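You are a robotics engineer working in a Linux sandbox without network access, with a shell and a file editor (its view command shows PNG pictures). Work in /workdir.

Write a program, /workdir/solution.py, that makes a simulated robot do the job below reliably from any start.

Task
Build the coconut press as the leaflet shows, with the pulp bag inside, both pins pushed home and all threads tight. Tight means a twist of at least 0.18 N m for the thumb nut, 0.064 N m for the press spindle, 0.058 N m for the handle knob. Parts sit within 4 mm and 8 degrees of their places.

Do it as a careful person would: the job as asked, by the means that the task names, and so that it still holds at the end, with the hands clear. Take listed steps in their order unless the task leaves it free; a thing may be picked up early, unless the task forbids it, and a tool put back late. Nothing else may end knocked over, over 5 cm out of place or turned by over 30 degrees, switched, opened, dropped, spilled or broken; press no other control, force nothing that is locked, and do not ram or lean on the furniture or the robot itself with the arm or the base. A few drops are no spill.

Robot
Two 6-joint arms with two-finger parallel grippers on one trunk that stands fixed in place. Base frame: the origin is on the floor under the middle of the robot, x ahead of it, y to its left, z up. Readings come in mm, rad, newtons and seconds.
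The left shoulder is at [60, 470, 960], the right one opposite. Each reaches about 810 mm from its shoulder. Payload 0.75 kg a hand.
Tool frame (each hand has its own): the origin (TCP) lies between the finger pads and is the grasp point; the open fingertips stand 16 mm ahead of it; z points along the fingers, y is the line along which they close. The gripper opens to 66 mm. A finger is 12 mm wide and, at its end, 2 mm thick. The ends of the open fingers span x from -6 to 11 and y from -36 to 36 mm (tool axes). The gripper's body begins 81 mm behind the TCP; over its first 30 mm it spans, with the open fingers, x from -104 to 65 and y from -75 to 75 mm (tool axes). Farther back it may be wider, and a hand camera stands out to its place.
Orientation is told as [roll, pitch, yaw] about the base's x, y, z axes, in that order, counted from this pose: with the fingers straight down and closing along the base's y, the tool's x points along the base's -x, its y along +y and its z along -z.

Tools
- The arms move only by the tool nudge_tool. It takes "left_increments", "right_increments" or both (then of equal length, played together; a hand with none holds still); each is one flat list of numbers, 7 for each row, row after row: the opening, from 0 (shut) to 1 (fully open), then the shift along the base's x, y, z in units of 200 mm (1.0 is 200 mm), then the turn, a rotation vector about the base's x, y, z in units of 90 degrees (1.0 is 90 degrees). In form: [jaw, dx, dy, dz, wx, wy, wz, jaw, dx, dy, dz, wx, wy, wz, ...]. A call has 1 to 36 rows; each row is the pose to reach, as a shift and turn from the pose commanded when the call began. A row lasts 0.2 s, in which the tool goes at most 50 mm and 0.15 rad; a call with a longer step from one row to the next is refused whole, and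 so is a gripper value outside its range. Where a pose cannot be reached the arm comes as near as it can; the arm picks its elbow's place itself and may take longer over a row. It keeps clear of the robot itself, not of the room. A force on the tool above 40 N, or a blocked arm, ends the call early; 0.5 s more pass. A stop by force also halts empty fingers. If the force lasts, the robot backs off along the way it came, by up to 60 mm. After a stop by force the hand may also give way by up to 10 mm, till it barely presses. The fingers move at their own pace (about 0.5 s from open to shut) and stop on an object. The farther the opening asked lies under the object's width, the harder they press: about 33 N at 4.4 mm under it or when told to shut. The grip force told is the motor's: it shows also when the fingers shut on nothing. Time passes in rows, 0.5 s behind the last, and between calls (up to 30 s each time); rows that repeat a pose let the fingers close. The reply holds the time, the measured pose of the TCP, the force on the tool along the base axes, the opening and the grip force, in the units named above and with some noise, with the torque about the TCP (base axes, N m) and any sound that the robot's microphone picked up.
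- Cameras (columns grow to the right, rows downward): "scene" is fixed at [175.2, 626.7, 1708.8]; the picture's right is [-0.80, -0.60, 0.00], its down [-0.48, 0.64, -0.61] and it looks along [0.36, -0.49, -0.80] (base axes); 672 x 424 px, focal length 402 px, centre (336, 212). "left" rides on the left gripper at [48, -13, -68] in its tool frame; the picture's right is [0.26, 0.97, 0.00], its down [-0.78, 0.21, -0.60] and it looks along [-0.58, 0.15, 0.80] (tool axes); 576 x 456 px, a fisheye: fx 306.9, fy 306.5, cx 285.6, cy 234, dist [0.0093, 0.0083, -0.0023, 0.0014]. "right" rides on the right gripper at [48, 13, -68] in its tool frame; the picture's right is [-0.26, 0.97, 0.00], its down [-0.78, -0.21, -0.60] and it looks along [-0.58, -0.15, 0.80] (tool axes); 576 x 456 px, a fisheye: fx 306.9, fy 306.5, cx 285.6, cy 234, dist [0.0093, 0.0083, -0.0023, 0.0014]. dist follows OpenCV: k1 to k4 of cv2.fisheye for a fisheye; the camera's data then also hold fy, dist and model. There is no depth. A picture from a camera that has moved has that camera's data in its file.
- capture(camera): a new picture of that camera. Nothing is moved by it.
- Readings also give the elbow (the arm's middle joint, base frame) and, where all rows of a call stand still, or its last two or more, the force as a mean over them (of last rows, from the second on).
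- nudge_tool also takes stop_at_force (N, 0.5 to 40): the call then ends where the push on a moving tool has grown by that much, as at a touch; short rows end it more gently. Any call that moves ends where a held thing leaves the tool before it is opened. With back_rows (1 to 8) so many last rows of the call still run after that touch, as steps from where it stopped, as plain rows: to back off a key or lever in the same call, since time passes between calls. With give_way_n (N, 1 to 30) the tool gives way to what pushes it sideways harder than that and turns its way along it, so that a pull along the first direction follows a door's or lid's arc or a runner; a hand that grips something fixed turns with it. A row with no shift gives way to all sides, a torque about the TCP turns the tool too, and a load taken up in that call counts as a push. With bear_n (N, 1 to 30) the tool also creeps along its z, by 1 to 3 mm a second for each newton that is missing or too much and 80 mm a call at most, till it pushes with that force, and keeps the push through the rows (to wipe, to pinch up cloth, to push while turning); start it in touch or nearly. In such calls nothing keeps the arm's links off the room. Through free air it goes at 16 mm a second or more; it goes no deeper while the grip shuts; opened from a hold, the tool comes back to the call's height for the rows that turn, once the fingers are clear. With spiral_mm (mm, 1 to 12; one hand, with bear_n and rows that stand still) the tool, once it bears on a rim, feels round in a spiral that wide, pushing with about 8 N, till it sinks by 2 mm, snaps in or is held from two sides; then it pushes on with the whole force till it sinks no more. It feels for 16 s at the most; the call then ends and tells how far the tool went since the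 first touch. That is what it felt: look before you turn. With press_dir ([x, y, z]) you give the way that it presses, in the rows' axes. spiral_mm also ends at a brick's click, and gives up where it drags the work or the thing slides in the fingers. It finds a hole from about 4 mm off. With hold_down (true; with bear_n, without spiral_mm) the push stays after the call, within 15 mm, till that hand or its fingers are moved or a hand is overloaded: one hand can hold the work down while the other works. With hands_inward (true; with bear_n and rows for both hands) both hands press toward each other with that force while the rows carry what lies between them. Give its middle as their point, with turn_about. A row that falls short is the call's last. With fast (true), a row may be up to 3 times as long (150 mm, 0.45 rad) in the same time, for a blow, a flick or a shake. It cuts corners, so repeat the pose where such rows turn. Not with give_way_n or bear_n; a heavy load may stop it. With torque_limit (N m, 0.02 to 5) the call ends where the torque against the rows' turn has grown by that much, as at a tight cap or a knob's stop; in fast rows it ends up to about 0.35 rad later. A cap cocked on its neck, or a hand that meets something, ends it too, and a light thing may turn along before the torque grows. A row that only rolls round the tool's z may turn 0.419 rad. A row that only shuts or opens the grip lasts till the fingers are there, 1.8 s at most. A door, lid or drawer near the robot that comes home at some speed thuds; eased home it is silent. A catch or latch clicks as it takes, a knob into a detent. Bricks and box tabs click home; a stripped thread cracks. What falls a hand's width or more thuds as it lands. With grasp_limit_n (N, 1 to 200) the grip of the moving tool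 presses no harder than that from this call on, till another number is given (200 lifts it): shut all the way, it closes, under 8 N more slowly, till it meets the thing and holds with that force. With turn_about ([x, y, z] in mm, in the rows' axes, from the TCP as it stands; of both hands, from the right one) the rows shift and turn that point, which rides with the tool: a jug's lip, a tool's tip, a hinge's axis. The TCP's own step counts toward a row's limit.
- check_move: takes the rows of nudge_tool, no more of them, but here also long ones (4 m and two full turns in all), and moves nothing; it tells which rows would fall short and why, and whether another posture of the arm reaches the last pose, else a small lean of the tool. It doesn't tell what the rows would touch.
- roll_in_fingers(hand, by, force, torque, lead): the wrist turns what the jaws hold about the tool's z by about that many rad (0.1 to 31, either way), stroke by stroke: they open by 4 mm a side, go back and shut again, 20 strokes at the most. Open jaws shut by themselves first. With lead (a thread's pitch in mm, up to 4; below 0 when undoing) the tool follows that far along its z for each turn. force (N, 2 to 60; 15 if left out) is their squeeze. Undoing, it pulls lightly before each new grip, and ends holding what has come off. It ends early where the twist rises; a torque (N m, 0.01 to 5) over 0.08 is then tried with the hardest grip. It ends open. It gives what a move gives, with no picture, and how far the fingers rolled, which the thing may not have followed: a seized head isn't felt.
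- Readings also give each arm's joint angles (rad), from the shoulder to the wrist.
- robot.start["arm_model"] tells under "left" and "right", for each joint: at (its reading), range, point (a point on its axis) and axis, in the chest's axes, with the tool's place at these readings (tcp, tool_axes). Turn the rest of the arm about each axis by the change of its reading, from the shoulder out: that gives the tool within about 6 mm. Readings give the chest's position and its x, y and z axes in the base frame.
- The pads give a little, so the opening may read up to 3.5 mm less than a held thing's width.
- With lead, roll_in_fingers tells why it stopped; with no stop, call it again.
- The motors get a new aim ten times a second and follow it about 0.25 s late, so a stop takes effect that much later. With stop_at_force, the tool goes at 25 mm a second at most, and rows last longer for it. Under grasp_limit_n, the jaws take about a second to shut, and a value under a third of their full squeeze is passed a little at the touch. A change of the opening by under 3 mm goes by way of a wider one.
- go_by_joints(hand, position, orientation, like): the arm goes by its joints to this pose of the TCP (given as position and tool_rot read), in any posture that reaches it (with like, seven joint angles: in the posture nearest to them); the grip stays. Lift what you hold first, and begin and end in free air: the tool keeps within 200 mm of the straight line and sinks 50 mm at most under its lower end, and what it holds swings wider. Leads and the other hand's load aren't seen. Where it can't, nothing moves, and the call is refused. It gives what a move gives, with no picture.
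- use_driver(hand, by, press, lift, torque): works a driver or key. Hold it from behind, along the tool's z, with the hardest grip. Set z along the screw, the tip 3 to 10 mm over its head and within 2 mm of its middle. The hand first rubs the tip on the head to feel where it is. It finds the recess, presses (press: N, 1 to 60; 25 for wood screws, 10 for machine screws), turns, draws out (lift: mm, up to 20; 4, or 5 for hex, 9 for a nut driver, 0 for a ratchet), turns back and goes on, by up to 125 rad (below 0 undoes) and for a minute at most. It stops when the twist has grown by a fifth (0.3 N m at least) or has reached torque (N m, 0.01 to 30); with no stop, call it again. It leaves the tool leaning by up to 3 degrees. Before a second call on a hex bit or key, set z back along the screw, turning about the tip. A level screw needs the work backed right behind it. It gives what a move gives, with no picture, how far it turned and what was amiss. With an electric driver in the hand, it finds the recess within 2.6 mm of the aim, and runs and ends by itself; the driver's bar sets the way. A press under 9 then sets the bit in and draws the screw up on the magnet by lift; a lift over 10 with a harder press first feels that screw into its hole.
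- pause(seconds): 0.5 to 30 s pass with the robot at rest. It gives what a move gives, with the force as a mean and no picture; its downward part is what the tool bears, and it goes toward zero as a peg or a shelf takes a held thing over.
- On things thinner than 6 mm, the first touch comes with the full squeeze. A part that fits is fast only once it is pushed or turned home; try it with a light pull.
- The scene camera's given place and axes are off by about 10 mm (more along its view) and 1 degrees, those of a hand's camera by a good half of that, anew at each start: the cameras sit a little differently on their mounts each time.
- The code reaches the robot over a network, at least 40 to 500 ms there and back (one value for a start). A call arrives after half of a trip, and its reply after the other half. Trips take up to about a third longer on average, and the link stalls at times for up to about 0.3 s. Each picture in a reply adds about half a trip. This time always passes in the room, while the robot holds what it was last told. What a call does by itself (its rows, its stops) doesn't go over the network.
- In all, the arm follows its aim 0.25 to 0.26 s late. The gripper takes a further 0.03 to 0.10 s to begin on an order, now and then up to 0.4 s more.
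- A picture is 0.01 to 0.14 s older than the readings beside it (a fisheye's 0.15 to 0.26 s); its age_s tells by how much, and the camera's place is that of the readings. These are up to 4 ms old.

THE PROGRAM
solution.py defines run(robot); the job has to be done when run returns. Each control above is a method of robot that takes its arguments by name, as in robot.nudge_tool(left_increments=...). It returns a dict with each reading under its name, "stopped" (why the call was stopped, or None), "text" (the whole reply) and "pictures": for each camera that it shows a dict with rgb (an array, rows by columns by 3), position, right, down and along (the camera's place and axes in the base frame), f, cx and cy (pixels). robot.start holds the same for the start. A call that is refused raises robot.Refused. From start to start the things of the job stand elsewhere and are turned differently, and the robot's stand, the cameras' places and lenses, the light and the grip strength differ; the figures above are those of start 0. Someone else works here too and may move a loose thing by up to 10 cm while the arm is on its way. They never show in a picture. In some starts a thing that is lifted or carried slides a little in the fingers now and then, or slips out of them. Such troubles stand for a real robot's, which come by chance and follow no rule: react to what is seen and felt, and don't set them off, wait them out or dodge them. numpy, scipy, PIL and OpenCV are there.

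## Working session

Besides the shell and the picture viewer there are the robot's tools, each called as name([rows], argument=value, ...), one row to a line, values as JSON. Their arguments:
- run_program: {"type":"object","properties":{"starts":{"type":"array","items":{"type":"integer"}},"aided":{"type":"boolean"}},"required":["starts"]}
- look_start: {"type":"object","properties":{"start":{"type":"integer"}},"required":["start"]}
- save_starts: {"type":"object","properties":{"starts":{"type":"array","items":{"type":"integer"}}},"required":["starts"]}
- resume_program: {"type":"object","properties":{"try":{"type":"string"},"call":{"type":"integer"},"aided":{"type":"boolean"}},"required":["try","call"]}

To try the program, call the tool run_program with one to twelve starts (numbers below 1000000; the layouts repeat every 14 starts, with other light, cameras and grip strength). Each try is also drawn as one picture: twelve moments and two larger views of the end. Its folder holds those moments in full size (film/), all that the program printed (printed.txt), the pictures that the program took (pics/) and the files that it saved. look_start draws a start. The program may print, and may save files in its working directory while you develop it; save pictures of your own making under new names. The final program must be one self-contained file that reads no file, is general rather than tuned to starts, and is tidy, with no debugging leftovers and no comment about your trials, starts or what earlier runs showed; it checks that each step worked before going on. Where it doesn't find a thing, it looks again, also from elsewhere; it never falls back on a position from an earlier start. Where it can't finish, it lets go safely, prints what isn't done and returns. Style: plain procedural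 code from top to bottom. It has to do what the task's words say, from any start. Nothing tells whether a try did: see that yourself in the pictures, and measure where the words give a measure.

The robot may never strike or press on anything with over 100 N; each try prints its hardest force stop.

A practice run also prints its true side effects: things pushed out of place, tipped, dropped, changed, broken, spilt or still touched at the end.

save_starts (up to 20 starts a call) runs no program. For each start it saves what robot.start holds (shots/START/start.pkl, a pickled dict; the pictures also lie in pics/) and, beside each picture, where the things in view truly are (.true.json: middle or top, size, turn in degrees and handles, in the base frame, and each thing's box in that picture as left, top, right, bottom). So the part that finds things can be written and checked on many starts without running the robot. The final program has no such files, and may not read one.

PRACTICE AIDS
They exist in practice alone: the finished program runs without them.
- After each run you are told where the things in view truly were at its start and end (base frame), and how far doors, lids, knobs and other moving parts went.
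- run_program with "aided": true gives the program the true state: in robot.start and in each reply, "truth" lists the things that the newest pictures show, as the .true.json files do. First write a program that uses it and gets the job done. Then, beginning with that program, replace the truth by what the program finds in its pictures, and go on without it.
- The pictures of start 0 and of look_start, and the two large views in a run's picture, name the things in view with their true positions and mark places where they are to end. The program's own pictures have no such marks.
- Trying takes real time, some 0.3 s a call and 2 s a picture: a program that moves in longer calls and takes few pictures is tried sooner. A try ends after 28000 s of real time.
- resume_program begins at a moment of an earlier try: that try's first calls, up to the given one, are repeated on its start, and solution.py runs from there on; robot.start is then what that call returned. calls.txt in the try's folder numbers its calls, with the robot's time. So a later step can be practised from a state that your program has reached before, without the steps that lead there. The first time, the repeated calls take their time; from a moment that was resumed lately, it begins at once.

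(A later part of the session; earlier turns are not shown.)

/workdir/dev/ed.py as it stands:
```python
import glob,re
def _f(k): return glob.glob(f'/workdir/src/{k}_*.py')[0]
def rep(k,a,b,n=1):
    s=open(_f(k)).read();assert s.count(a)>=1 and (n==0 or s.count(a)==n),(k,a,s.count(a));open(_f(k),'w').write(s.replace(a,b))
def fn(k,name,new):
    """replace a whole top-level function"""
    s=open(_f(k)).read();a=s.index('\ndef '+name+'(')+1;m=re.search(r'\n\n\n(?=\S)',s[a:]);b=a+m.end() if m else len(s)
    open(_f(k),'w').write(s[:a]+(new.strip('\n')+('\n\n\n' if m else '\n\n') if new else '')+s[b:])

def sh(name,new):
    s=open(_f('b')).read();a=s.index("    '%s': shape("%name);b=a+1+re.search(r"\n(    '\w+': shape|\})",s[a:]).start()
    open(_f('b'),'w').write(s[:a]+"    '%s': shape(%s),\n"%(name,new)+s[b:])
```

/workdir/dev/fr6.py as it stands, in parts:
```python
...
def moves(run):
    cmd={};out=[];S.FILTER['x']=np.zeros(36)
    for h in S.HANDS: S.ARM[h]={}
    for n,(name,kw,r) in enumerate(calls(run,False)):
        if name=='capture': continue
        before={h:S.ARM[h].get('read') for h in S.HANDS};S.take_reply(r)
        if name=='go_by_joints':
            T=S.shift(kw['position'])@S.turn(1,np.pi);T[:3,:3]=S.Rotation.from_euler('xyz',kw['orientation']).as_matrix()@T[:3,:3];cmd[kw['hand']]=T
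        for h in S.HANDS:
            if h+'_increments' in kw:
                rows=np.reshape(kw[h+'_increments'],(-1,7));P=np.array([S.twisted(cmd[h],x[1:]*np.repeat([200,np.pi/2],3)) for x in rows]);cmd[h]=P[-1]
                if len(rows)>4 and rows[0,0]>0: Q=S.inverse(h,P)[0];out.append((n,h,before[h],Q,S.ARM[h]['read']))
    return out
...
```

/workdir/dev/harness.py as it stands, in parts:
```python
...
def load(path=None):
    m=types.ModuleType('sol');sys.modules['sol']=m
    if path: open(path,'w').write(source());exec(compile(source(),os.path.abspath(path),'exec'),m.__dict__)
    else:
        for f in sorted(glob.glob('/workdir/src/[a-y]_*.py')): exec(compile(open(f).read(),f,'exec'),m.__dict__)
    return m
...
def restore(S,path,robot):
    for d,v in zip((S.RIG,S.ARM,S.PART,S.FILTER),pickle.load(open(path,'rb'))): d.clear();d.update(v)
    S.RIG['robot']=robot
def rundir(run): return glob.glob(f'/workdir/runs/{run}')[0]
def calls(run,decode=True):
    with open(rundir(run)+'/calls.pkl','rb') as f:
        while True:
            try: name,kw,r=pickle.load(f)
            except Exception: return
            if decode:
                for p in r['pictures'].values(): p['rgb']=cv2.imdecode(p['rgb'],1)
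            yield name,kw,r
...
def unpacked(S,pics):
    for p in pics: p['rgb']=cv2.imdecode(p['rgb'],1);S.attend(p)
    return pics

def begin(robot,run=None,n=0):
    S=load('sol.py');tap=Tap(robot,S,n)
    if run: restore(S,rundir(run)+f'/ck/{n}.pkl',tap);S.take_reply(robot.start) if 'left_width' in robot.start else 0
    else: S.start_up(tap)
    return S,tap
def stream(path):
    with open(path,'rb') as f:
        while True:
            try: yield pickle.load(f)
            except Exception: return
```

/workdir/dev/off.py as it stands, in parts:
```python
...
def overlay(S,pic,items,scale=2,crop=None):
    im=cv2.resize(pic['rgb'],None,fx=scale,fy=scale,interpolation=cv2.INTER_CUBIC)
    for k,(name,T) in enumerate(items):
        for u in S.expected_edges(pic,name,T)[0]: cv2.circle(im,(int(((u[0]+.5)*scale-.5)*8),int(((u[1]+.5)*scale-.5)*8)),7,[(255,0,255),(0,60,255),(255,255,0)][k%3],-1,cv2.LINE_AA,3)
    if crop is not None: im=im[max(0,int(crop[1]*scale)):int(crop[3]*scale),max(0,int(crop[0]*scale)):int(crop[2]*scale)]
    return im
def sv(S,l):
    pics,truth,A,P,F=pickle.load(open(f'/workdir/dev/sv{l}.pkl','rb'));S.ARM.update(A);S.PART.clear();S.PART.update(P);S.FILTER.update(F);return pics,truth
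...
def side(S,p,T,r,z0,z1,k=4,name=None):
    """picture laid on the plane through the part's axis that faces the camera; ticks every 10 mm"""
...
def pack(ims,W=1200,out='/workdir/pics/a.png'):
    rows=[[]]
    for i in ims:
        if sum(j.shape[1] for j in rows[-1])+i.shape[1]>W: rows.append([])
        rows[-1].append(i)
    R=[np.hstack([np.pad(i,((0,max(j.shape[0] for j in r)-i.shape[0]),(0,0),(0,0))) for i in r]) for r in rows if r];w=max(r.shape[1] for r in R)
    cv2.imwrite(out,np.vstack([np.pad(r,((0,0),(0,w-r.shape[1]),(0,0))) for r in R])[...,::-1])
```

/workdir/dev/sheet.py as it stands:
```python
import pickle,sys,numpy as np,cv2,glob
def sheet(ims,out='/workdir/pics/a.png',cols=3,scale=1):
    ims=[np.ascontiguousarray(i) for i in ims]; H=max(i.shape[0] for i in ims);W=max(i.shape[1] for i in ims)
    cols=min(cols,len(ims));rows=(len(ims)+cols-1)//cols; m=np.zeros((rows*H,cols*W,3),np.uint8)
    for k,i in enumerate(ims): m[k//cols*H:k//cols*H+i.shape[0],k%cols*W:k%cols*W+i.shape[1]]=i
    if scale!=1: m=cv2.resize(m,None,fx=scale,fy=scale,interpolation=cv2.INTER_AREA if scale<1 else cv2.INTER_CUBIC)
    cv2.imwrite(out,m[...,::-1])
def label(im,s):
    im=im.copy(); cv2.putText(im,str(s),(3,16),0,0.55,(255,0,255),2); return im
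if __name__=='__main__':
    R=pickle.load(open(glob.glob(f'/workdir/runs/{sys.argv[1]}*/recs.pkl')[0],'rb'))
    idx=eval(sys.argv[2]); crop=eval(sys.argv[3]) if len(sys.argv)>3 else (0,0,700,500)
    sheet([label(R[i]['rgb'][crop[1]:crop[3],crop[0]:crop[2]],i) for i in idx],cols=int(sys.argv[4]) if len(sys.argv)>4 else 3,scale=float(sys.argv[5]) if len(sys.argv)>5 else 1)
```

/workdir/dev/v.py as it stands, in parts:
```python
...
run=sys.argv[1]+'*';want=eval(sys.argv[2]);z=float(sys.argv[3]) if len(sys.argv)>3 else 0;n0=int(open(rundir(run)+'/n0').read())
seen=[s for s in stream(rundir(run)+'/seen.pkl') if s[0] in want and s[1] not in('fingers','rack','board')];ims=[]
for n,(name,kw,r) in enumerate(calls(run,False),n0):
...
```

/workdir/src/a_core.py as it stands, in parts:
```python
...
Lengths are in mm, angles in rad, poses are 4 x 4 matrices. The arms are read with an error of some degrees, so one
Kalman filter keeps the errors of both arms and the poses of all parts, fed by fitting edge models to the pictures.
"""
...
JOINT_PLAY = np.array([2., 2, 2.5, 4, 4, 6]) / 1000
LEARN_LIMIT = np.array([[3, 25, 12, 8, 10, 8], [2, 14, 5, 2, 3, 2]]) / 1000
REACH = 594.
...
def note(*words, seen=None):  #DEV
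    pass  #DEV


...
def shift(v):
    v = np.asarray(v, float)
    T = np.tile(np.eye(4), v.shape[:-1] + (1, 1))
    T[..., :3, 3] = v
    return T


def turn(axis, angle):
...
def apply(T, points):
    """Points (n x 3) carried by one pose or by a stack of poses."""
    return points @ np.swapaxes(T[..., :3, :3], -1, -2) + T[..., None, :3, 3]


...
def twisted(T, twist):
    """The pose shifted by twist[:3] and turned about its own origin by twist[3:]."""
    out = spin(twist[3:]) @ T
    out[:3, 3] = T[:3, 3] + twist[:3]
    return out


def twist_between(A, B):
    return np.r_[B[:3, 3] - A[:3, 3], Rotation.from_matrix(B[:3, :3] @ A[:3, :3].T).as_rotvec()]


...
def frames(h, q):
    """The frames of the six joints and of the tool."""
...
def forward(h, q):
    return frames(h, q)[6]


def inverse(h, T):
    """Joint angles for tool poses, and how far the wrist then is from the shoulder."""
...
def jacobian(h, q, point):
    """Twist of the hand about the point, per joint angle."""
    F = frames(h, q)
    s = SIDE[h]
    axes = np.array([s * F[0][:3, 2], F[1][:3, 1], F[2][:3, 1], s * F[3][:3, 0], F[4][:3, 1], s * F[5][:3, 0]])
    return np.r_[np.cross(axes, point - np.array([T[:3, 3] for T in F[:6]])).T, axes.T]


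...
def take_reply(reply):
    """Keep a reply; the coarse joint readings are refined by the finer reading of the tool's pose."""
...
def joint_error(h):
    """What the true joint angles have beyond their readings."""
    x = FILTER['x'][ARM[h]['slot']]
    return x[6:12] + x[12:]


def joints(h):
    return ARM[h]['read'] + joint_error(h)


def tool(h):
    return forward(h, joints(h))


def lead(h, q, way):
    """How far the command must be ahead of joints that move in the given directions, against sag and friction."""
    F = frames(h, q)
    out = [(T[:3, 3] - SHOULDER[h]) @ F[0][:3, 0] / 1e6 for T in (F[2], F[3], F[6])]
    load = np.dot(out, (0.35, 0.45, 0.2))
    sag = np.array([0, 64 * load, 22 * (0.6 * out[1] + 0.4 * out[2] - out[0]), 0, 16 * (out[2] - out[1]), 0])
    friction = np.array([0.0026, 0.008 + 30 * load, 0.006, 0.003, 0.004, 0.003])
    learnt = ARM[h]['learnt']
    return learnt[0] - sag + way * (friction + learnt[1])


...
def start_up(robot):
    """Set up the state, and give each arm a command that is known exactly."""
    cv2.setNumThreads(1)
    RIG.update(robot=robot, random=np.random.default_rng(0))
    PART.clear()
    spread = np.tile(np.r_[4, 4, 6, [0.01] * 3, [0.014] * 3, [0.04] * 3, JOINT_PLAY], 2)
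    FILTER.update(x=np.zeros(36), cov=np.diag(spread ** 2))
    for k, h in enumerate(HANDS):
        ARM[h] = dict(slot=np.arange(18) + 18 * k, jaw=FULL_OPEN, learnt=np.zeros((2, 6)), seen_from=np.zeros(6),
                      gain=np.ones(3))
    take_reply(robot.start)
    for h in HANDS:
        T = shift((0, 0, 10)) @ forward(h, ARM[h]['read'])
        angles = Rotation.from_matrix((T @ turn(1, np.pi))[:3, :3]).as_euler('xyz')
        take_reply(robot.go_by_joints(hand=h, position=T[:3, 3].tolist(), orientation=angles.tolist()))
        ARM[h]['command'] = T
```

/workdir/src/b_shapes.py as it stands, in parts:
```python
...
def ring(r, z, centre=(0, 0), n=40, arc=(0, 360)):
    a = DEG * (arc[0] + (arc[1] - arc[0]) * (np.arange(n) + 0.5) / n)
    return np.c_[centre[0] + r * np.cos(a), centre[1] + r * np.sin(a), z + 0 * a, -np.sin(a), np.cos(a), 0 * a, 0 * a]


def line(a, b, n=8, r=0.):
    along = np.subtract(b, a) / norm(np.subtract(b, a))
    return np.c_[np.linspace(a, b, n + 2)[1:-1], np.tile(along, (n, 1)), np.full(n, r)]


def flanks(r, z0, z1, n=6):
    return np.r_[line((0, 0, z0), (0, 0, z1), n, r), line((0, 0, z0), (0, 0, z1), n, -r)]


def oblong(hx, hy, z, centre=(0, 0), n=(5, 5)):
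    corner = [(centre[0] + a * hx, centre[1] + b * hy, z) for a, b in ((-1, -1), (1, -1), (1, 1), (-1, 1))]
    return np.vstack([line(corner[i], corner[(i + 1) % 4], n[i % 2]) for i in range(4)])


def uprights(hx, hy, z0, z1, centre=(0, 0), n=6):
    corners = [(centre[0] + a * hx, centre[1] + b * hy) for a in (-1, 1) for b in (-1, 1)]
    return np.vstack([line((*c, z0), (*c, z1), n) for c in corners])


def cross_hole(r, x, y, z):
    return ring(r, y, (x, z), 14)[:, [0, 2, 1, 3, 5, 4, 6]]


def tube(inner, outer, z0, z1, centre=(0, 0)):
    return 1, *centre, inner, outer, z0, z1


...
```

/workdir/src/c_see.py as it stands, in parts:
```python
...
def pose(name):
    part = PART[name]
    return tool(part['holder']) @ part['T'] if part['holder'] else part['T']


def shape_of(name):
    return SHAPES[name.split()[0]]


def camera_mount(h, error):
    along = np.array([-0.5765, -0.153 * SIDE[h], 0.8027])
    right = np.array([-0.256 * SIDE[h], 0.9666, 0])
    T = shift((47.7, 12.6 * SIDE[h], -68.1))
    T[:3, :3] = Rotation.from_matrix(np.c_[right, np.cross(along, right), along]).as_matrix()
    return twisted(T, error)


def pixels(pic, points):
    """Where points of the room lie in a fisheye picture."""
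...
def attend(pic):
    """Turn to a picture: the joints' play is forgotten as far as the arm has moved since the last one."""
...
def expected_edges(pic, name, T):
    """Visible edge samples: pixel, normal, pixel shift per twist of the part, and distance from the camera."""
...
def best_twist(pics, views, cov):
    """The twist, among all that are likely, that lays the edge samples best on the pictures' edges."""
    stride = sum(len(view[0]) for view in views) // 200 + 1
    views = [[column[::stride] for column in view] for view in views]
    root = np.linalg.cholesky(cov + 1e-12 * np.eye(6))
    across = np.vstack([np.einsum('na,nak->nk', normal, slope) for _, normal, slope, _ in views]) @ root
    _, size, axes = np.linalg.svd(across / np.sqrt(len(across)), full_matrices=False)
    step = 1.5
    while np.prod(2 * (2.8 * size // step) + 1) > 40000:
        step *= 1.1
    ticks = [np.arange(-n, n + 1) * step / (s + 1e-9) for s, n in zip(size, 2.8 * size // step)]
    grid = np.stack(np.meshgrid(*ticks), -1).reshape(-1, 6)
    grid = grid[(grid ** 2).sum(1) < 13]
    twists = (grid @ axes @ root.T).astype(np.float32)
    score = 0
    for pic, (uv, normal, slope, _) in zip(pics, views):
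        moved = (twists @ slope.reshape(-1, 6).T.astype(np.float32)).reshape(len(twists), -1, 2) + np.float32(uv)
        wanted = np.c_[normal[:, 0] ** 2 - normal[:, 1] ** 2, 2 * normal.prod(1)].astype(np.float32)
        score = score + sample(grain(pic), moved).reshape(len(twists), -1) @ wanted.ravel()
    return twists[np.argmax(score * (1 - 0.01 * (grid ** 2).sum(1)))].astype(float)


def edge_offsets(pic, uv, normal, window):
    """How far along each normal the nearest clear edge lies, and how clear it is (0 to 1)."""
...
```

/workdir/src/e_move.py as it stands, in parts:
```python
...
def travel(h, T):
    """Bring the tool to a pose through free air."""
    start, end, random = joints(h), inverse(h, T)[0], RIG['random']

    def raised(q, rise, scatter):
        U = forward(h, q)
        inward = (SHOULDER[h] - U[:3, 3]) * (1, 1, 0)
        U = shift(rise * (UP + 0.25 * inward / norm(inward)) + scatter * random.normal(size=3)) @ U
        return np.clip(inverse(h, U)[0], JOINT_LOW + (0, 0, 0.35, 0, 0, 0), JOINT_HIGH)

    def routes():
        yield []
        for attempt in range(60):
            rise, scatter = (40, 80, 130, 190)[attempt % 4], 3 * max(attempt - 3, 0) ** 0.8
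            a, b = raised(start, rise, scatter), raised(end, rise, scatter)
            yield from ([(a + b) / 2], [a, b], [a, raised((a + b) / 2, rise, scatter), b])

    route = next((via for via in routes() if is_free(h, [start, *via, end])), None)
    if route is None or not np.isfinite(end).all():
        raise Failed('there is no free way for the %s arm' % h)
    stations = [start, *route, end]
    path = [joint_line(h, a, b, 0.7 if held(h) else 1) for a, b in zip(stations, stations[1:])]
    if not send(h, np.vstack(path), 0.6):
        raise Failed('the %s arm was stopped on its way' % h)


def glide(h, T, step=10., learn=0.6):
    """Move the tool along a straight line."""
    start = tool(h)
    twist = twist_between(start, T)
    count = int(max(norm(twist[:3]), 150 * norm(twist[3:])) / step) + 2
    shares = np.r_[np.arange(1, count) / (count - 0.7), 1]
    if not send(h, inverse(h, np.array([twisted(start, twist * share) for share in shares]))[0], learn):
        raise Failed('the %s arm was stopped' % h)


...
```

View /workdir/pics/a.png

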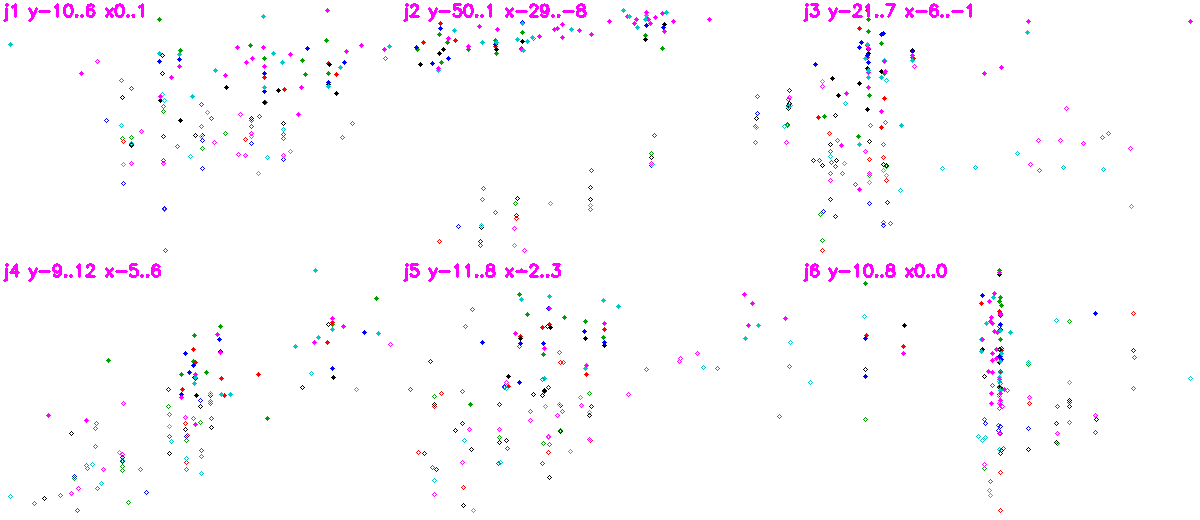

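```bash
cd /workdir/dev; python - <<'EOF'
from ed import *
fn('a','lead','''
def lead(h, q, way):
    """How far the command must be ahead of joints that move in the given directions, against sag and friction."""
    F = frames(h, q)
    arms = np.diff([jacobian(h, q, F[k][:3, 3])[2] for k in (2, 3, 6)], axis=0, prepend=0)
    sag = (SAG * arms).sum(0) + ARM[h]['load'] * arms.sum(0) / JOINT_STIFFNESS
    friction = JOINT_FRICTION + (0, 0.53 * abs(sag[1]), 0, 0, 0, 0)
    learnt = ARM[h]['learnt']
    return learnt[0] + sag + way * (friction + learnt[1])
''')
rep('a',"LEARN_LIMIT = np.array([[3, 25, 12, 8, 10, 8], [2, 14, 5, 2, 3, 2]]) / 1000","""JOINT_FRICTION = np.array([2.4, 6.5, 6, 2.4, 3.2, 2.8]) / 1000
SAG = np.array([[0, 54, 0, 0, 0, 0], [0, 46.5, 18.5, 0, 0, 0], [0, 22, 9, 41, 23.5, 0]]) / 1e6
LEARN_LIMIT = np.array([[1, 6, 3, 1, 1, 1], [1.5, 6, 3, 1, 1, 1]]) / 1000""")
rep('a',"gain=np.ones(3))","gain=np.ones(3), load=0.)")
fn('a','send','''
def play(h, commands):
    """Send joint commands, one a row. Tells whether they ran to their end."""
    arm = ARM[h]
    poses = [arm['command']]
    for T in forward(h, np.array(commands)):
        last, gap = poses[-1], twist_between(poses[-1], T)
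        count = int(max(norm(gap[:3]) / 49, norm(gap[3:]) / 0.148)) + 1
        poses += [twisted(last, gap * (i + 1) / count) for i in range(count)]
    for first in range(1, len(poses), 36):
        batch = poses[first:first + 36]
        rows = [np.r_[arm['jaw'] / FULL_OPEN, twist_between(arm['command'], T) / np.repeat([200, np.pi / 2], 3)]
                for T in batch]
        take_reply(RIG['robot'].nudge_tool(**{h + '_increments': np.ravel(rows).tolist()}))
        arm['command'] = batch[-1]
        if RIG['reply']['stopped']:
            note('STOPPED', RIG['reply']['stopped'])  #DEV
            arm['command'] = forward(h, arm['read'])
            return False
    return True


def send(h, path, learn=0., extra=0.):
    """Go through true joint angles, one a row, and end with no strain on the joints. extra adds to the commands."""
    arm = ARM[h]
    path = np.vstack([arm['read'], path - joint_error(h)])
    ways = [np.zeros(6)]
    for step in np.diff(path, axis=0):
        ways.append(np.clip(ways[-1] + step / 0.0008, -1, 1))
    commands = [q + lead(h, q, way) + extra for q, way in zip(path, ways[1:2] + ways[1:])]
    if not play(h, commands + [commands[-1], path[-1] + lead(h, path[-1], 0)]):
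        return False
    miss = learn * np.clip(path[-1] - arm['read'], -0.008, 0.008) * (np.abs(ways[-1]) > 0.99)
    arm['learnt'] = np.clip(arm['learnt'] + np.array([miss, miss * ways[-1]]) / 2, -LEARN_LIMIT, LEARN_LIMIT)
    return True
''')
rep('e',"np.vstack(path), 0.6)","np.vstack(path), 0.1)")
rep('e',"step=10., learn=0.6","step=10., learn=0.15")
fn('e','trim','''
def trim(h, local, target, tolerance=0.5, loose_axis=(0, 0, 0)):
    """Bring a point that rides with the tool to its target: each big joint is urged harder till it creeps there."""
    urge, weight = np.full((3, 6), 0.75), np.eye(3) - 0.65 * np.outer(loose_axis, loose_axis)
    for attempt in range(10):
        point, q = at(tool(h), local), ARM[h]['read']
        miss, J = weight @ (target - point), weight @ jacobian(h, joints(h), point)[:3]
        note('  trim', target - point)  #DEV
        if norm(miss) < tolerance * (1 + attempt / 10):
            return
        steps = [np.linalg.lstsq(np.r_[J * (*use, 0, 0, 0), 25 * np.eye(6)], np.r_[miss, np.zeros(6)], rcond=None)[0].round(6)
                 for use in np.ndindex(2, 2, 2)][1:]
        step = min(steps, key=lambda step: norm(miss - J @ step) + 0.25 * np.count_nonzero(step))
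        way, used = np.sign(step), (np.sign(step).astype(int), np.arange(6))
        rest = q + lead(h, q, 0)
        kept = rest + np.clip(inverse(h, ARM[h]['command'])[0] - rest, -JOINT_FRICTION / 2, JOINT_FRICTION / 2)
        push = np.where(way, q + step + lead(h, q, way * urge[used]), kept)
        play(h, [push, push, np.where(way, rest + step / 2, kept)])
        short = way * (q + step - ARM[h]['read']) / (lead(h, q, 1) - lead(h, q, 0))
        urge[used] += np.clip(0.7 * short, -0.3, 0.25) + 0.05 * np.sign(short)
''')
EOF
cat >> off.py <<'EOF'
def seen_pics(S,run,pred):
    """(pic,name,T,match,call) for logged sightings"""
    n0=int(open(rundir(run)+'/n0').read());seen={}
    for s in stream(rundir(run)+'/seen.pkl'):
        if pred(s): seen.setdefault(s[0],[]).append(s)
    out=[];w={}
    for n,(name,kw,r) in enumerate(calls(run,False),n0):
        if 'left_width' in r: w={h:r[h+'_width'] for h in S.HANDS}
        if name=='capture' and n in seen and len(seen[n])<8:
            h=kw['camera'];p=dict(r['pictures'][h]);T=S.shift(p['position']);T[:3,:3]=S.Rotation.from_matrix(np.c_[p['right'],p['down'],p['along']]).as_matrix()
            p.update(hand=h,width=w[h],read=S.inverse(h,T@S.inv(S.camera_mount(h,np.zeros(6))))[0],rgb=cv2.GaussianBlur(cv2.imdecode(p['rgb'],1),(0,0),.6));S.attend(p)
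            for s in seen[n]: out.append((dict(p,camera=s[4]),s[1],s[3],s[2],n))
    return out
def flat(S,p,T,a0,a1,b0,b1,k):
    """picture laid on the x-y plane of T"""
    a,b=np.arange(a0,a1,1/k),np.arange(b1,b0,-1/k)
    im=cv2.remap(p['rgb'],np.float32(S.pixels(p,S.apply(T,np.stack(np.broadcast_arrays(a[None],b[:,None],0),-1)))),None,cv2.INTER_CUBIC);im=np.uint8(255*(im/255)**.7)
    for t in range(-(-b0//10)*10,b1,10): y=int((b1-t)*k);im[y:y+1,:10]=255;cv2.putText(im,str(t),(10,y+4),0,.35,(255,255,0))
    for t in range(-(-a0//10)*10,a1,10): im[:8,int((t-a0)*k)]=255
    return im
EOF
cat > t3.py <<'EOF'
from off import *
S=load();restore(S,glob.glob(rundir('014*')+'/ck/*')[0],None);S.PART.clear()
L=seen_pics(S,'014*',lambda s:s[1]=='base' and s[2]>.5);L=[x for x in L if S.norm(x[0]['camera'][:3,3]-x[2][:3,3])<230]
print([(x[4],np.int32(S.at(S.inv(x[2]),x[0]['camera'][:3,3])).tolist()) for x in L])
L.sort(key=lambda x:x[0]['camera'][2,3])
ims=[]
for x in L[:2]:
    p=dict(x[0]);p['rgb']=np.uint8(255*(p['rgb']/255)**.7);ims.append(overlay(S,p,[('base',x[2])],2.6,(60,20,520,215)))
pack(ims)
EOF
python t3.py
```

```text
[(91, [97, -32, 168]), (109, [84, -80, 121]), (127, [83, -99, 82]), (145, [-11, -136, 105]), (205, [-81, -40, 173]), (223, [-82, -87, 121]), (241, [-80, -107, 83])]
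```

View /workdir/pics/a.png

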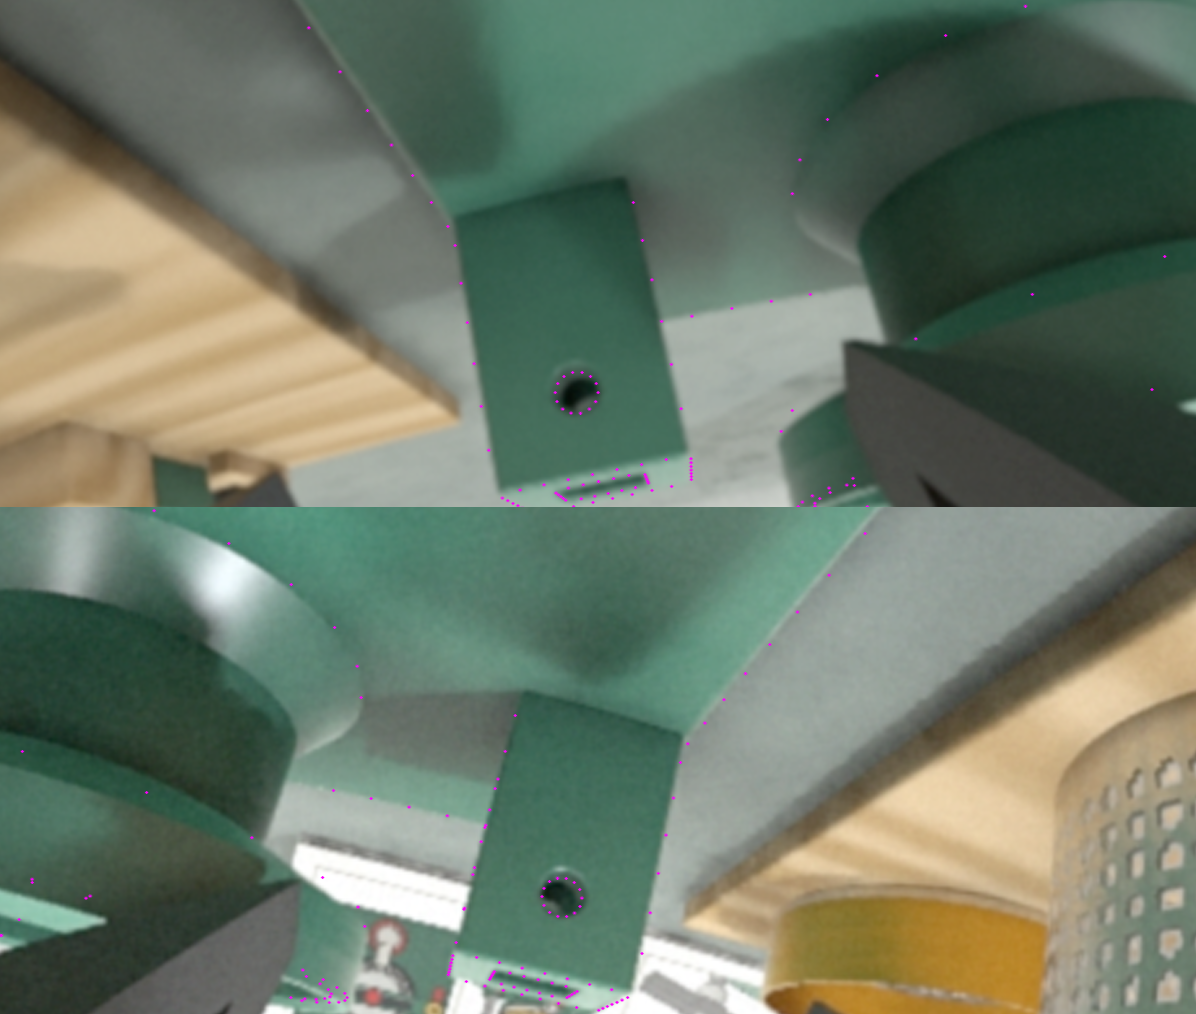

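```bash
cd /workdir/dev; cat > ba.py <<'EOF'
from off import *
import re
def refine(S,kind,expr,L,solids=None,sig=1.,prior=(3,.03),wins=(4,3,2,1.5,1.2,1)):
    """expr: edge list with named numbers like a:12.5 (first use gives the start value); L: (pic,T)"""
    P={k:float(v) for k,v in re.findall(r'(\w+):(-?[\d.]+)',expr)};expr=re.sub(r'(\w+):(-?[\d.]+)',r'\1',expr);keys=list(P);p0=np.array([P[k] for k in keys]);p=p0.copy()
    ev=lambda e,p:eval(e,{**S.__dict__,**dict(zip(keys,p))});form=S.SHAPES[kind];Ts=[x[1] for x in L];keep={}
    orig=S.in_sight
    def spy(pic,name,T,local):
        if 'fixed' in keep: pts=S.apply(T,local);return pts,S.pixels(pic,pts),keep['seen']
        r=orig(pic,name,T,local);keep['seen']=r[2];return r
    S.in_sight=spy
    for w in wins:
        E=np.vstack(ev(expr,p));D=[np.vstack(ev(expr,p+.01*d)) for d in np.eye(len(p))];H=np.eye(len(p))/sig**2;g=H@(p0-p);ms=[]
        if solids: form['solids']=np.array(ev(solids,p),float)
        for i,(pic,T0) in enumerate(L):
            form['edges']=E;keep.pop('fixed',0);uv,nr,sl,far=S.expected_edges(pic,kind,Ts[i]);keep['fixed']=1
            if len(uv)<15: continue
            B=[]
            for d in D: form['edges']=d;B.append(((S.expected_edges(pic,kind,Ts[i])[0]-uv)*nr).sum(1)/.01)
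            A=np.c_[np.einsum('na,nak->nk',nr,sl),np.transpose(B)];o,c=S.edge_offsets(pic,uv,nr,w);wt=.15*c/((.6*w)**2+o*o)
            M=A.T@(A*wt[:,None]);b=A.T@(wt*o);pr=np.diag(1/np.repeat(prior,3)**2.);M[:6,:6]+=pr;b[:6]+=pr@S.twist_between(Ts[i],T0);K=S.inv(M[:6,:6])
            H+=M[6:,6:]-M[6:,:6]@K@M[:6,6:];g+=b[6:]-M[6:,:6]@K@b[:6];ms.append((i,K@b[:6],K@M[:6,6:],np.mean(np.minimum(2*c,1)*(abs(o)<1))))
        dp=np.linalg.solve(H,g);p=p+dp
        for i,a,b,_ in ms: Ts[i]=S.twisted(Ts[i],a-b@dp)
    S.in_sight=orig;form['edges']=np.vstack(ev(expr,p))
    print(kind,len(ms),'m%.2f'%np.mean([m[3] for m in ms]),' '.join('%s=%.1f%s'%(k,v,'?' if s>.3 else '') for k,v,s in zip(keys,p,np.sqrt(np.diag(S.inv(H))))));return Ts
EOF
cat > t3.py <<'EOF'
from ba import *
S=load();L=[]
for l in(0,3,4,9,12,13):
    pics,_=sv(S,l);L+=[(p,S.pose('base')) for p in pics if len(S.expected_edges(p,'base',S.pose('base'))[0])>250 and S.norm(p['camera'][:3,3]-S.pose('base')[:3,3])<420]
restore(S,glob.glob(rundir('014*')+'/ck/*')[0],None);S.PART.clear()
C=[(x[0],x[2]) for x in seen_pics(S,'014*',lambda s:s[1]=='base' and s[2]>.5) if S.norm(x[0]['camera'][:3,3]-x[2][:3,3])<330]
Ts=refine(S,'base','''[oblong(px:112,py:99,pz:12,n=(20,20)),oblong(px,py,0,n=(12,12)),ring(ro:63,top:71,(0,my:33),48,(-72,252)),ring(ri:60,top,(0,my),48,(-72,252)),ring(ri,fl:66,(0,my),24,(-72,252)),ring(ro,lo:58,(0,my),24),
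 ring(fr:49.5,pz,(0,my),24),ring(sr:41,sz:20,(0,my),24),ring(co:29,cz:14.5,(0,cy:-62.5),24),ring(ci:26,cz,(0,cy),24)]+[e for c in((-95,my),(95,my)) for e in(oblong(sh:14.6,sh,st:62,c,(7,7)),oblong(sh,sh,pz,c,(5,5)),oblong(hh:7.8,hh,st,c),uprights(sh,sh,pz,st,c),cross_hole(hr:3.6,c[0],my-sh,hz:49))]''',C+L,
 '[box(px,py,0,pz),tube(0,ro,lo,fl,(0,my)),tube(ri,ro,fl-1,top,(0,my)),tube(0,sr,0,60,(0,my))]+[box(sh,sh,0,st,(x,my)) for x in(-95,95)]',sig=2,wins=(5,4,3,3,2,2,1.5,1.2,1))
print(np.mean([T[2,3] for T in Ts[len(C):]]),np.mean([T[2,3] for T in Ts[:len(C)]]))
k=[i for i,x in enumerate(C) if abs(S.at(S.inv(x[1]),x[0]['camera'][:3,3])[0]+11)<3][0];p=dict(C[k][0]);p['rgb']=np.uint8(255*(p['rgb']/255)**.7);pack([overlay(S,p,[('base',Ts[k])],2,(0,0,576,270))])
EOF
python t3.py
```

```text
base 39 m0.86 px=110.9 py=97.9 pz=12.2? ro=61.9 top=69.3? my=32.9 ri=61.7 fl=64.6? lo=56.1? fr=50.0 sr=39.8? sz=22.9? co=27.4 cz=14.4? cy=-63.4 ci=27.3 sh=14.8 st=61.7? hh=7.5 hr=3.4 hz=48.5?
739.3540609710259 739.8906344875375
```

View /workdir/pics/a.png

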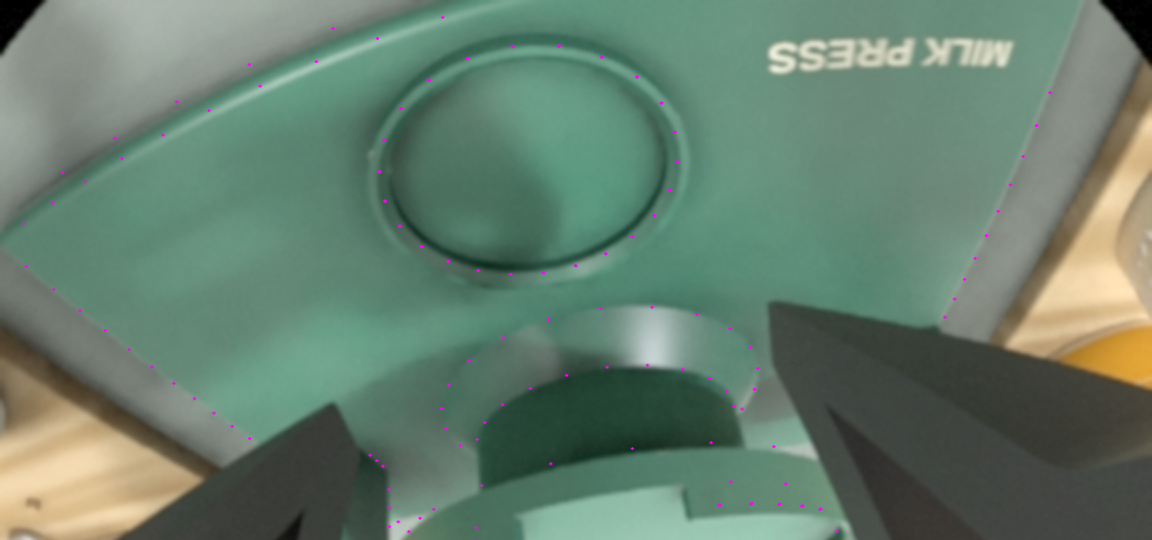

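```bash
cd /workdir/dev; cat > t3.py <<'EOF'
from ba import *
S=load();D={}
for l in(0,3,4,9,12):
    pics,_=sv(S,l);P=pickle.load(open(f'st{l}.pkl','rb'))[0]
    for n in P:
        T=P[n]['T'];D.setdefault(n.split()[0],[]).extend(sorted([(p,T) for p in pics if len(S.expected_edges(p,n,T)[0])>.4*len(S.shape_of(n)['edges'])],key=lambda x:S.norm(x[0]['camera'][:3,3]-T[:3,3]))[:3])
restore(S,glob.glob(rundir('014*')+'/ck/*')[0],None);S.PART.clear();C={}
for run in('013*','014*'):
    for x in seen_pics(S,run,lambda s:s[2]>.4 and S.norm(s[4][:3,3]-s[3][:3,3])<230): C.setdefault(x[1].split()[0],[]).append((x[0],x[2]))
for p in unpacked(S,pickle.load(open(rundir('012_start5')+'/close.pkl','rb'))):
    p['camera']=p['cam0'];C.setdefault(p['name'].split()[0],[]).append((p,S.fit([p],p['name'],p['T'],np.diag([2,2,3,.02,.02,.1])**2)[0]))
for v in list(C.values())+list(D.values()):
    for p,_ in v: p.pop('grain',0)
pickle.dump((C,D),open('cd.pkl','wb'));print({k:len(v) for k,v in C.items()})
g=lambda n,i=-1:sorted(C[n],key=lambda x:-x[0]['camera'][2,3])[i]
ims=[side(S,g('base',-3)[0],g('base',-3)[1]@S.shift((0,-28,0)),30,45,85,5),side(S,*g('dish'),60,-25,45,3),side(S,*g('disc'),48,-15,50,3.5),side(S,*g('washer'),16,-12,16,6),side(S,*g('pan'),90,-30,45,2.5),side(S,*g('barrel'),55,-20,85,2.5),
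 flat(S,g('column')[0],g('column')[1]@S.turn(0,np.pi/2)@S.shift((0,0,-7*np.sign(S.at(S.inv(g('column')[1]),g('column')[0]['camera'][:3,3])[1]))),-15,15,5,50,6),flat(S,g('pan',0)[0],g('pan',0)[1]@S.shift((0,0,12)),-40,40,-100,-30,3.5),
 flat(S,g('bar',0)[0],g('bar',0)[1]@S.shift((0,0,18)),-118,118,-22,22,3),flat(S,g('handle',0)[0],g('handle',0)[1]@S.shift((0,0,12)),-66,66,-18,18,3.6)]
pack(ims)
EOF
python t3.py
```

```text
{'fingers': 62, 'column': 13, 'rack': 15, 'pin': 12, 'base': 13, 'bar': 3, 'handle': 2, 'washer': 3, 'board': 8, 'pan': 3, 'dish': 3, 'barrel': 3, 'disc': 3, 'spindle': 4, 'knob': 4, 'bag': 4, 'nut': 4, 'sieve': 4, 'cup': 4}
```

View /workdir/pics/a.png

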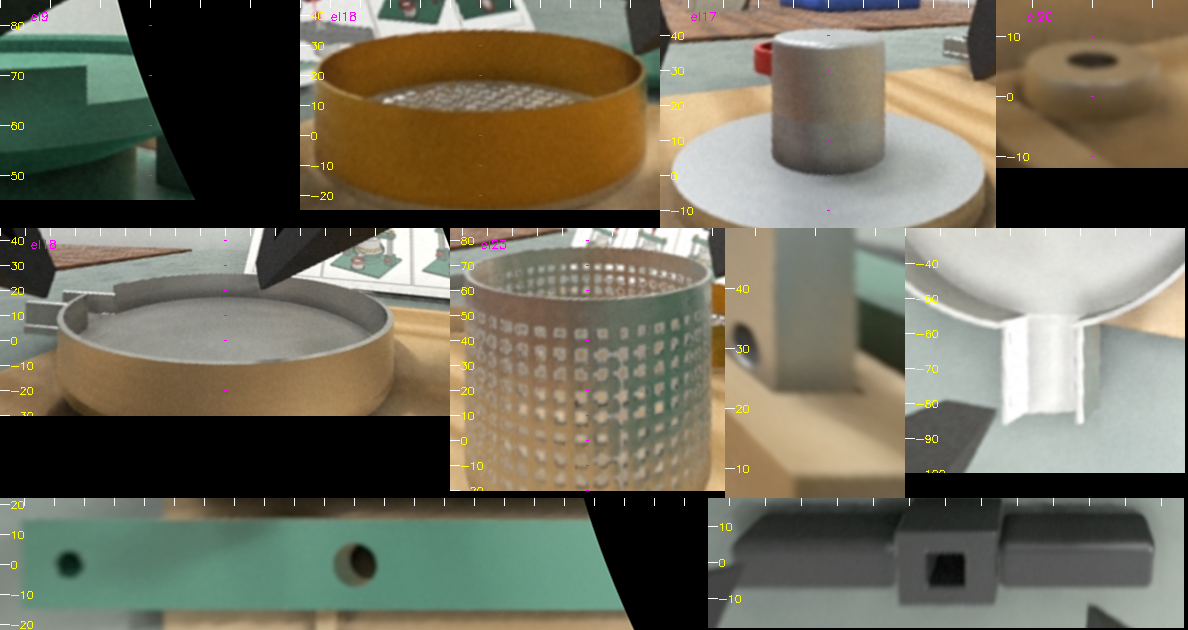

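```bash
cd /workdir/dev; cat > t6.py <<'EOF'
from ba import *
S=load();sv(S,0);S.PART.clear();C,D=pickle.load(open('cd.pkl','rb'));W=(2.5,2,1.5,1.2,1,1)
def R(k,e,s=None,far=8,pre=np.eye(4),**kw):
    L=[(p,T@pre) for p,T in C.get(k,[])+D[k][::max(len(D[k])//far,1)][:far]];return refine(S,k,e,L,s,wins=kw.pop('wins',W),**kw)
R('base','''[oblong(px:111.2,py:98.2,9.5,n=(20,20)),ring(ro:62.5,top:70,(0,my:33),48,(-72,252)),ring(ri:59.8,top,(0,my),48,(-72,252)),ring(ri,fl:62,(0,my),24,(-72,252)),ring(ro,lo:54,(0,my),24),
 ring(fr:50,pz:10,(0,my),24),ring(sr:40,sz:20,(0,my),24),ring(co:28.3,cz:12.5,(0,cy:-63),24),ring(ci:25.8,cz,(0,cy),24)]+[e for c in((-95,my),(95,my)) for e in(oblong(sh:14.7,sh,st:59.6,c,(7,7)),oblong(sh,sh,pz,c,(5,5)),oblong(hh:7.6,hh,st,c),uprights(sh,sh,pz,st,c),cross_hole(hr:3.4,c[0],my-sh,hz:46.2))]''',
 '[box(px,py,0,9.5),tube(0,ro,lo,fl,(0,my)),tube(ri,ro,fl-1,top,(0,my)),tube(0,sr,0,58,(0,my))]+[box(sh,sh,0,st,(x,my)) for x in(-95,95)]',15,S.shift((0,0,-2)))
R('column','[uprights(a:7,a,3,139,n=16),oblong(a,a,139),oblong(a,a,f:2.5),flanks(r:3.8,139,156),flanks(r2:3.7,158,177),ring(rt:3.2,top:179,n=14),cross_hole(hr:3.5,0,-a,hz:26),cross_hole(hr,0,a,hz)]','[box(a,a,f,139),tube(0,3.6,139,178)]',prior=(1,.02))
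R('pin','[flanks(r:7.7,39,59,8),flanks(s:2.6,10,36,10),ring(r1:6.8,61,n=24),ring(r2:6.8,z:36.8,n=24),flanks(t:1.9,3,5,2),ring(0.8,0,n=6)]','[tube(0,r,z+1.5,59.5),tube(0,r2,z,61),tube(0,s,10,40)]',wins=(8,6,4,3,2,1.5,1,1))
R('cup','[ring(ro:27,32),ring(ri:25.6,32),ring(rf:23.3,f:2,n=20),ring(rb:24.5,b:0,n=20)]',prior=(1,.03))
R('sieve','[ring(28,25),ring(ri:24.9,25),ring(28,z:9),flanks(28,9,25,4)]','[tube(ri,28,z,25)]')
R('pan','[ring(ro:58.2,18,n=56,arc=(-78,258)),ring(ri:56.5,18,n=56,arc=(-78,258)),ring(ri,f:2,n=28,arc=(-78,258)),ring(ro,b:0,n=28)]+[line((s*(w:11),-58,z:13),(s*w,-85,z2:13),10) for s in(-1,1)]+[line((-9,e:-85.5,f),(9,e,f),5)]','[tube(ri,ro,b,18),tube(0,57,b,f)]',prior=(1,.03))
R('dish','[ring(ro:52.5,26,n=56),ring(ri:51,26,n=56),ring(ri,f:4),ring(ro,b:0)]','[tube(ri,ro,b,26),tube(0,52,b,f)]',prior=(1,.03),sig=2)
R('barrel','[ring(ro:47,70,n=56),ring(ri:45.4,70,n=56),ring(ri,b:0,n=28),ring(ro,b,n=28),flanks(ro,0,70)]','[tube(ri,ro,b,70)]',prior=(1,.03))
R('disc','[ring(ro:42,t:7),ring(ro,b:0,n=24),ring(r1:15.3,40,n=28),ring(r:15.8,t,n=16),flanks(r,7,39)]','[tube(0,ro,b,t),tube(0,r,0,39)]',prior=(1,.03))
R('bar','[oblong(111,w:15,18,n=(26,6)),oblong(111,w,b:0,n=(16,4)),ring(r:4.4,18,(-(x:95),0),14),ring(r,18,(x,0),14),ring(m:7,18,n=20)]','[box(111,w,b,18)]')
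R('washer','[ring(ro:10.9,6,n=28),ring(ri:4.2,6,n=14),ring(ro,b:0,n=20)]','[tube(0,ro,b,6)]',prior=(1,.03),far=3)
R('nut','[ring(ro:13.7,14,n=32),ring(ri:3.9,14,n=12),ring(ro,b:0,n=28),flanks(r:13.9,0,14,3)]','[tube(0,ro,b,14)]',prior=(1,.03),far=3)
R('spindle','[flanks(s:6.7,3,46,12),ring(r:13.1,z:46,n=32),ring(r,61.5,n=32),flanks(r,46,61.5),uprights(a:5,a,61.5,73.5,n=5),oblong(a,a,q:73.5,n=(4,4)),flanks(t:2.8,74,84,5),ring(2,top:85.5,n=6)]','[tube(0,6.6,0,46),tube(0,r,z,61.5),box(a,a,61,q)]',prior=(1,.1),far=1)
R('knob','[ring(r1:11.3,19,n=32),ring(r1,b:1,n=28),flanks(r:12,2,18)]',prior=(1,.1),far=6)
R('handle','[e for z in(b:1,t:11) for s in(-1,1) for e in(line((16,s*(w:7.6),z),(59,s*w,z)),line((-16,s*w,z),(-59,s*w,z)),line((s*59.7,-6,z),(s*59.7,6,z),4))]+[oblong(x:14,y:11.8,12),oblong(x,y,0),oblong(a:5.3,a,12,n=(3,3))]','[box(59.5,w,b,t),box(x,y,0,12)]')
EOF
python t6.py
```

```text
base 28 m0.68 px=111.4 py=99.1 ro=62.1 top=68.5 my=32.8 ri=59.7 fl=64.5? lo=53.4? fr=49.9 pz=10.3? sr=39.7? sz=19.5? co=28.2 cz=11.9 cy=-63.2 ci=26.2 sh=14.9 st=61.0 hh=7.5 hr=2.4 hz=45.9?
column 21 m0.74 a=7.0 f=2.4? r=3.9 r2=3.9 rt=3.4 top=179.1 hr=3.1 hz=25.2?
pin 20 m0.82 r=7.9 s=2.8 r1=6.8 r2=5.4 z=36.9 t=2.4
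cup 12 m0.74 ro=27.3 ri=25.4 rf=23.7 f=2.1? rb=24.6 b=-0.1?
sieve 12 m0.89 ri=24.8 z=9.9
pan 11 m0.86 ro=58.3 ri=56.9 f=1.8 b=0.7 w=11.5 z=13.2? z2=13.1? e=-85.9?
dish 11 m0.84 ro=51.7 ri=51.5 f=3.8 b=-0.0?
barrel 11 m0.90 ro=47.3 ri=45.6 b=0.0?
disc 11 m0.90 ro=42.1 t=7.3 b=0.3? r1=15.3 r=16.0
bar 11 m0.92 w=15.0 b=0.3? r=4.2 x=95.0 m=7.0
washer 6 m0.85 ro=10.7 ri=4.0 b=0.1?
nut 7 m0.82 ro=13.6 ri=3.9 b=0.5? r=13.8
spindle 5 m0.71 s=6.9 r=13.2 z=46.4 a=4.7 q=73.5 t=2.2 top=84.9?
knob 10 m0.66 r1=11.2 b=1.4 r=11.9
handle 10 m0.89 b=0.3? t=11.7 w=7.1 x=13.8 y=11.7 a=5.5
```

```bash
cd /workdir/dev; cat > t6.py <<'EOF'
from ba import *
S=load();sv(S,0);S.PART.clear();C,D=pickle.load(open('cd.pkl','rb'))
L=[(p,T@S.shift((0,0,2))) for p,T in C['base']+D['base']]
Ts=refine(S,'base','''[oblong(px:110.5,py:97.5,z,n=(16,16))+(0,0,0,0,0,0,r) for z in(b:1.5,8.5) for r in(-1.5,1.5)]+[ring(ro:62.3,top:69.5,(0,my:33),48,(-72,252)),ring(ri:59.8,top,(0,my),48,(-72,252)),ring(ri,fl:62,(0,my),24,(-72,252)),ring(ro,lo:54,(0,my),24),
 ring(fr:50,10,(0,my),24),ring(sr:40,sz:20,(0,my),24),ring(co:28.3,cz:12.5,(0,cy:-63),24),ring(ci:25.8,cz,(0,cy),24)]+[e for c in((-95,my),(95,my)) for e in(oblong(sh:14.8,sh,st:60,c,(7,7)),oblong(sh,sh,10,c,(5,5)),oblong(hh:7.6,hh,st,c),uprights(sh,sh,10,st,c),cross_hole(hr:3.4,c[0],my-sh,hz:46.2))]''',L,
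 '[box(px+1.4,py+1.4,b,8.5),box(px,py,b-1.5,10),tube(0,ro,lo,fl,(0,my)),tube(ri,ro,fl-1,top,(0,my)),tube(0,sr,0,58,(0,my))]+[box(sh,sh,0,st,(x,my)) for x in(-95,95)]',wins=(2.5,2,1.5,1.5,1.2,1,1,1))
print(np.mean([T[2,3] for T in Ts[13:]]))
EOF
python t6.py
```

```text
base 28 m0.81 px=109.9 py=96.9 b=1.3? ro=61.6 top=68.1 my=32.9 ri=60.9 fl=63.1 lo=53.1 fr=49.9 sr=39.7 sz=20.9 co=27.7 cz=12.0 cy=-63.0 ci=26.3 sh=14.9 st=59.2 hh=7.5 hr=3.5 hz=45.7
741.4189778205764
```

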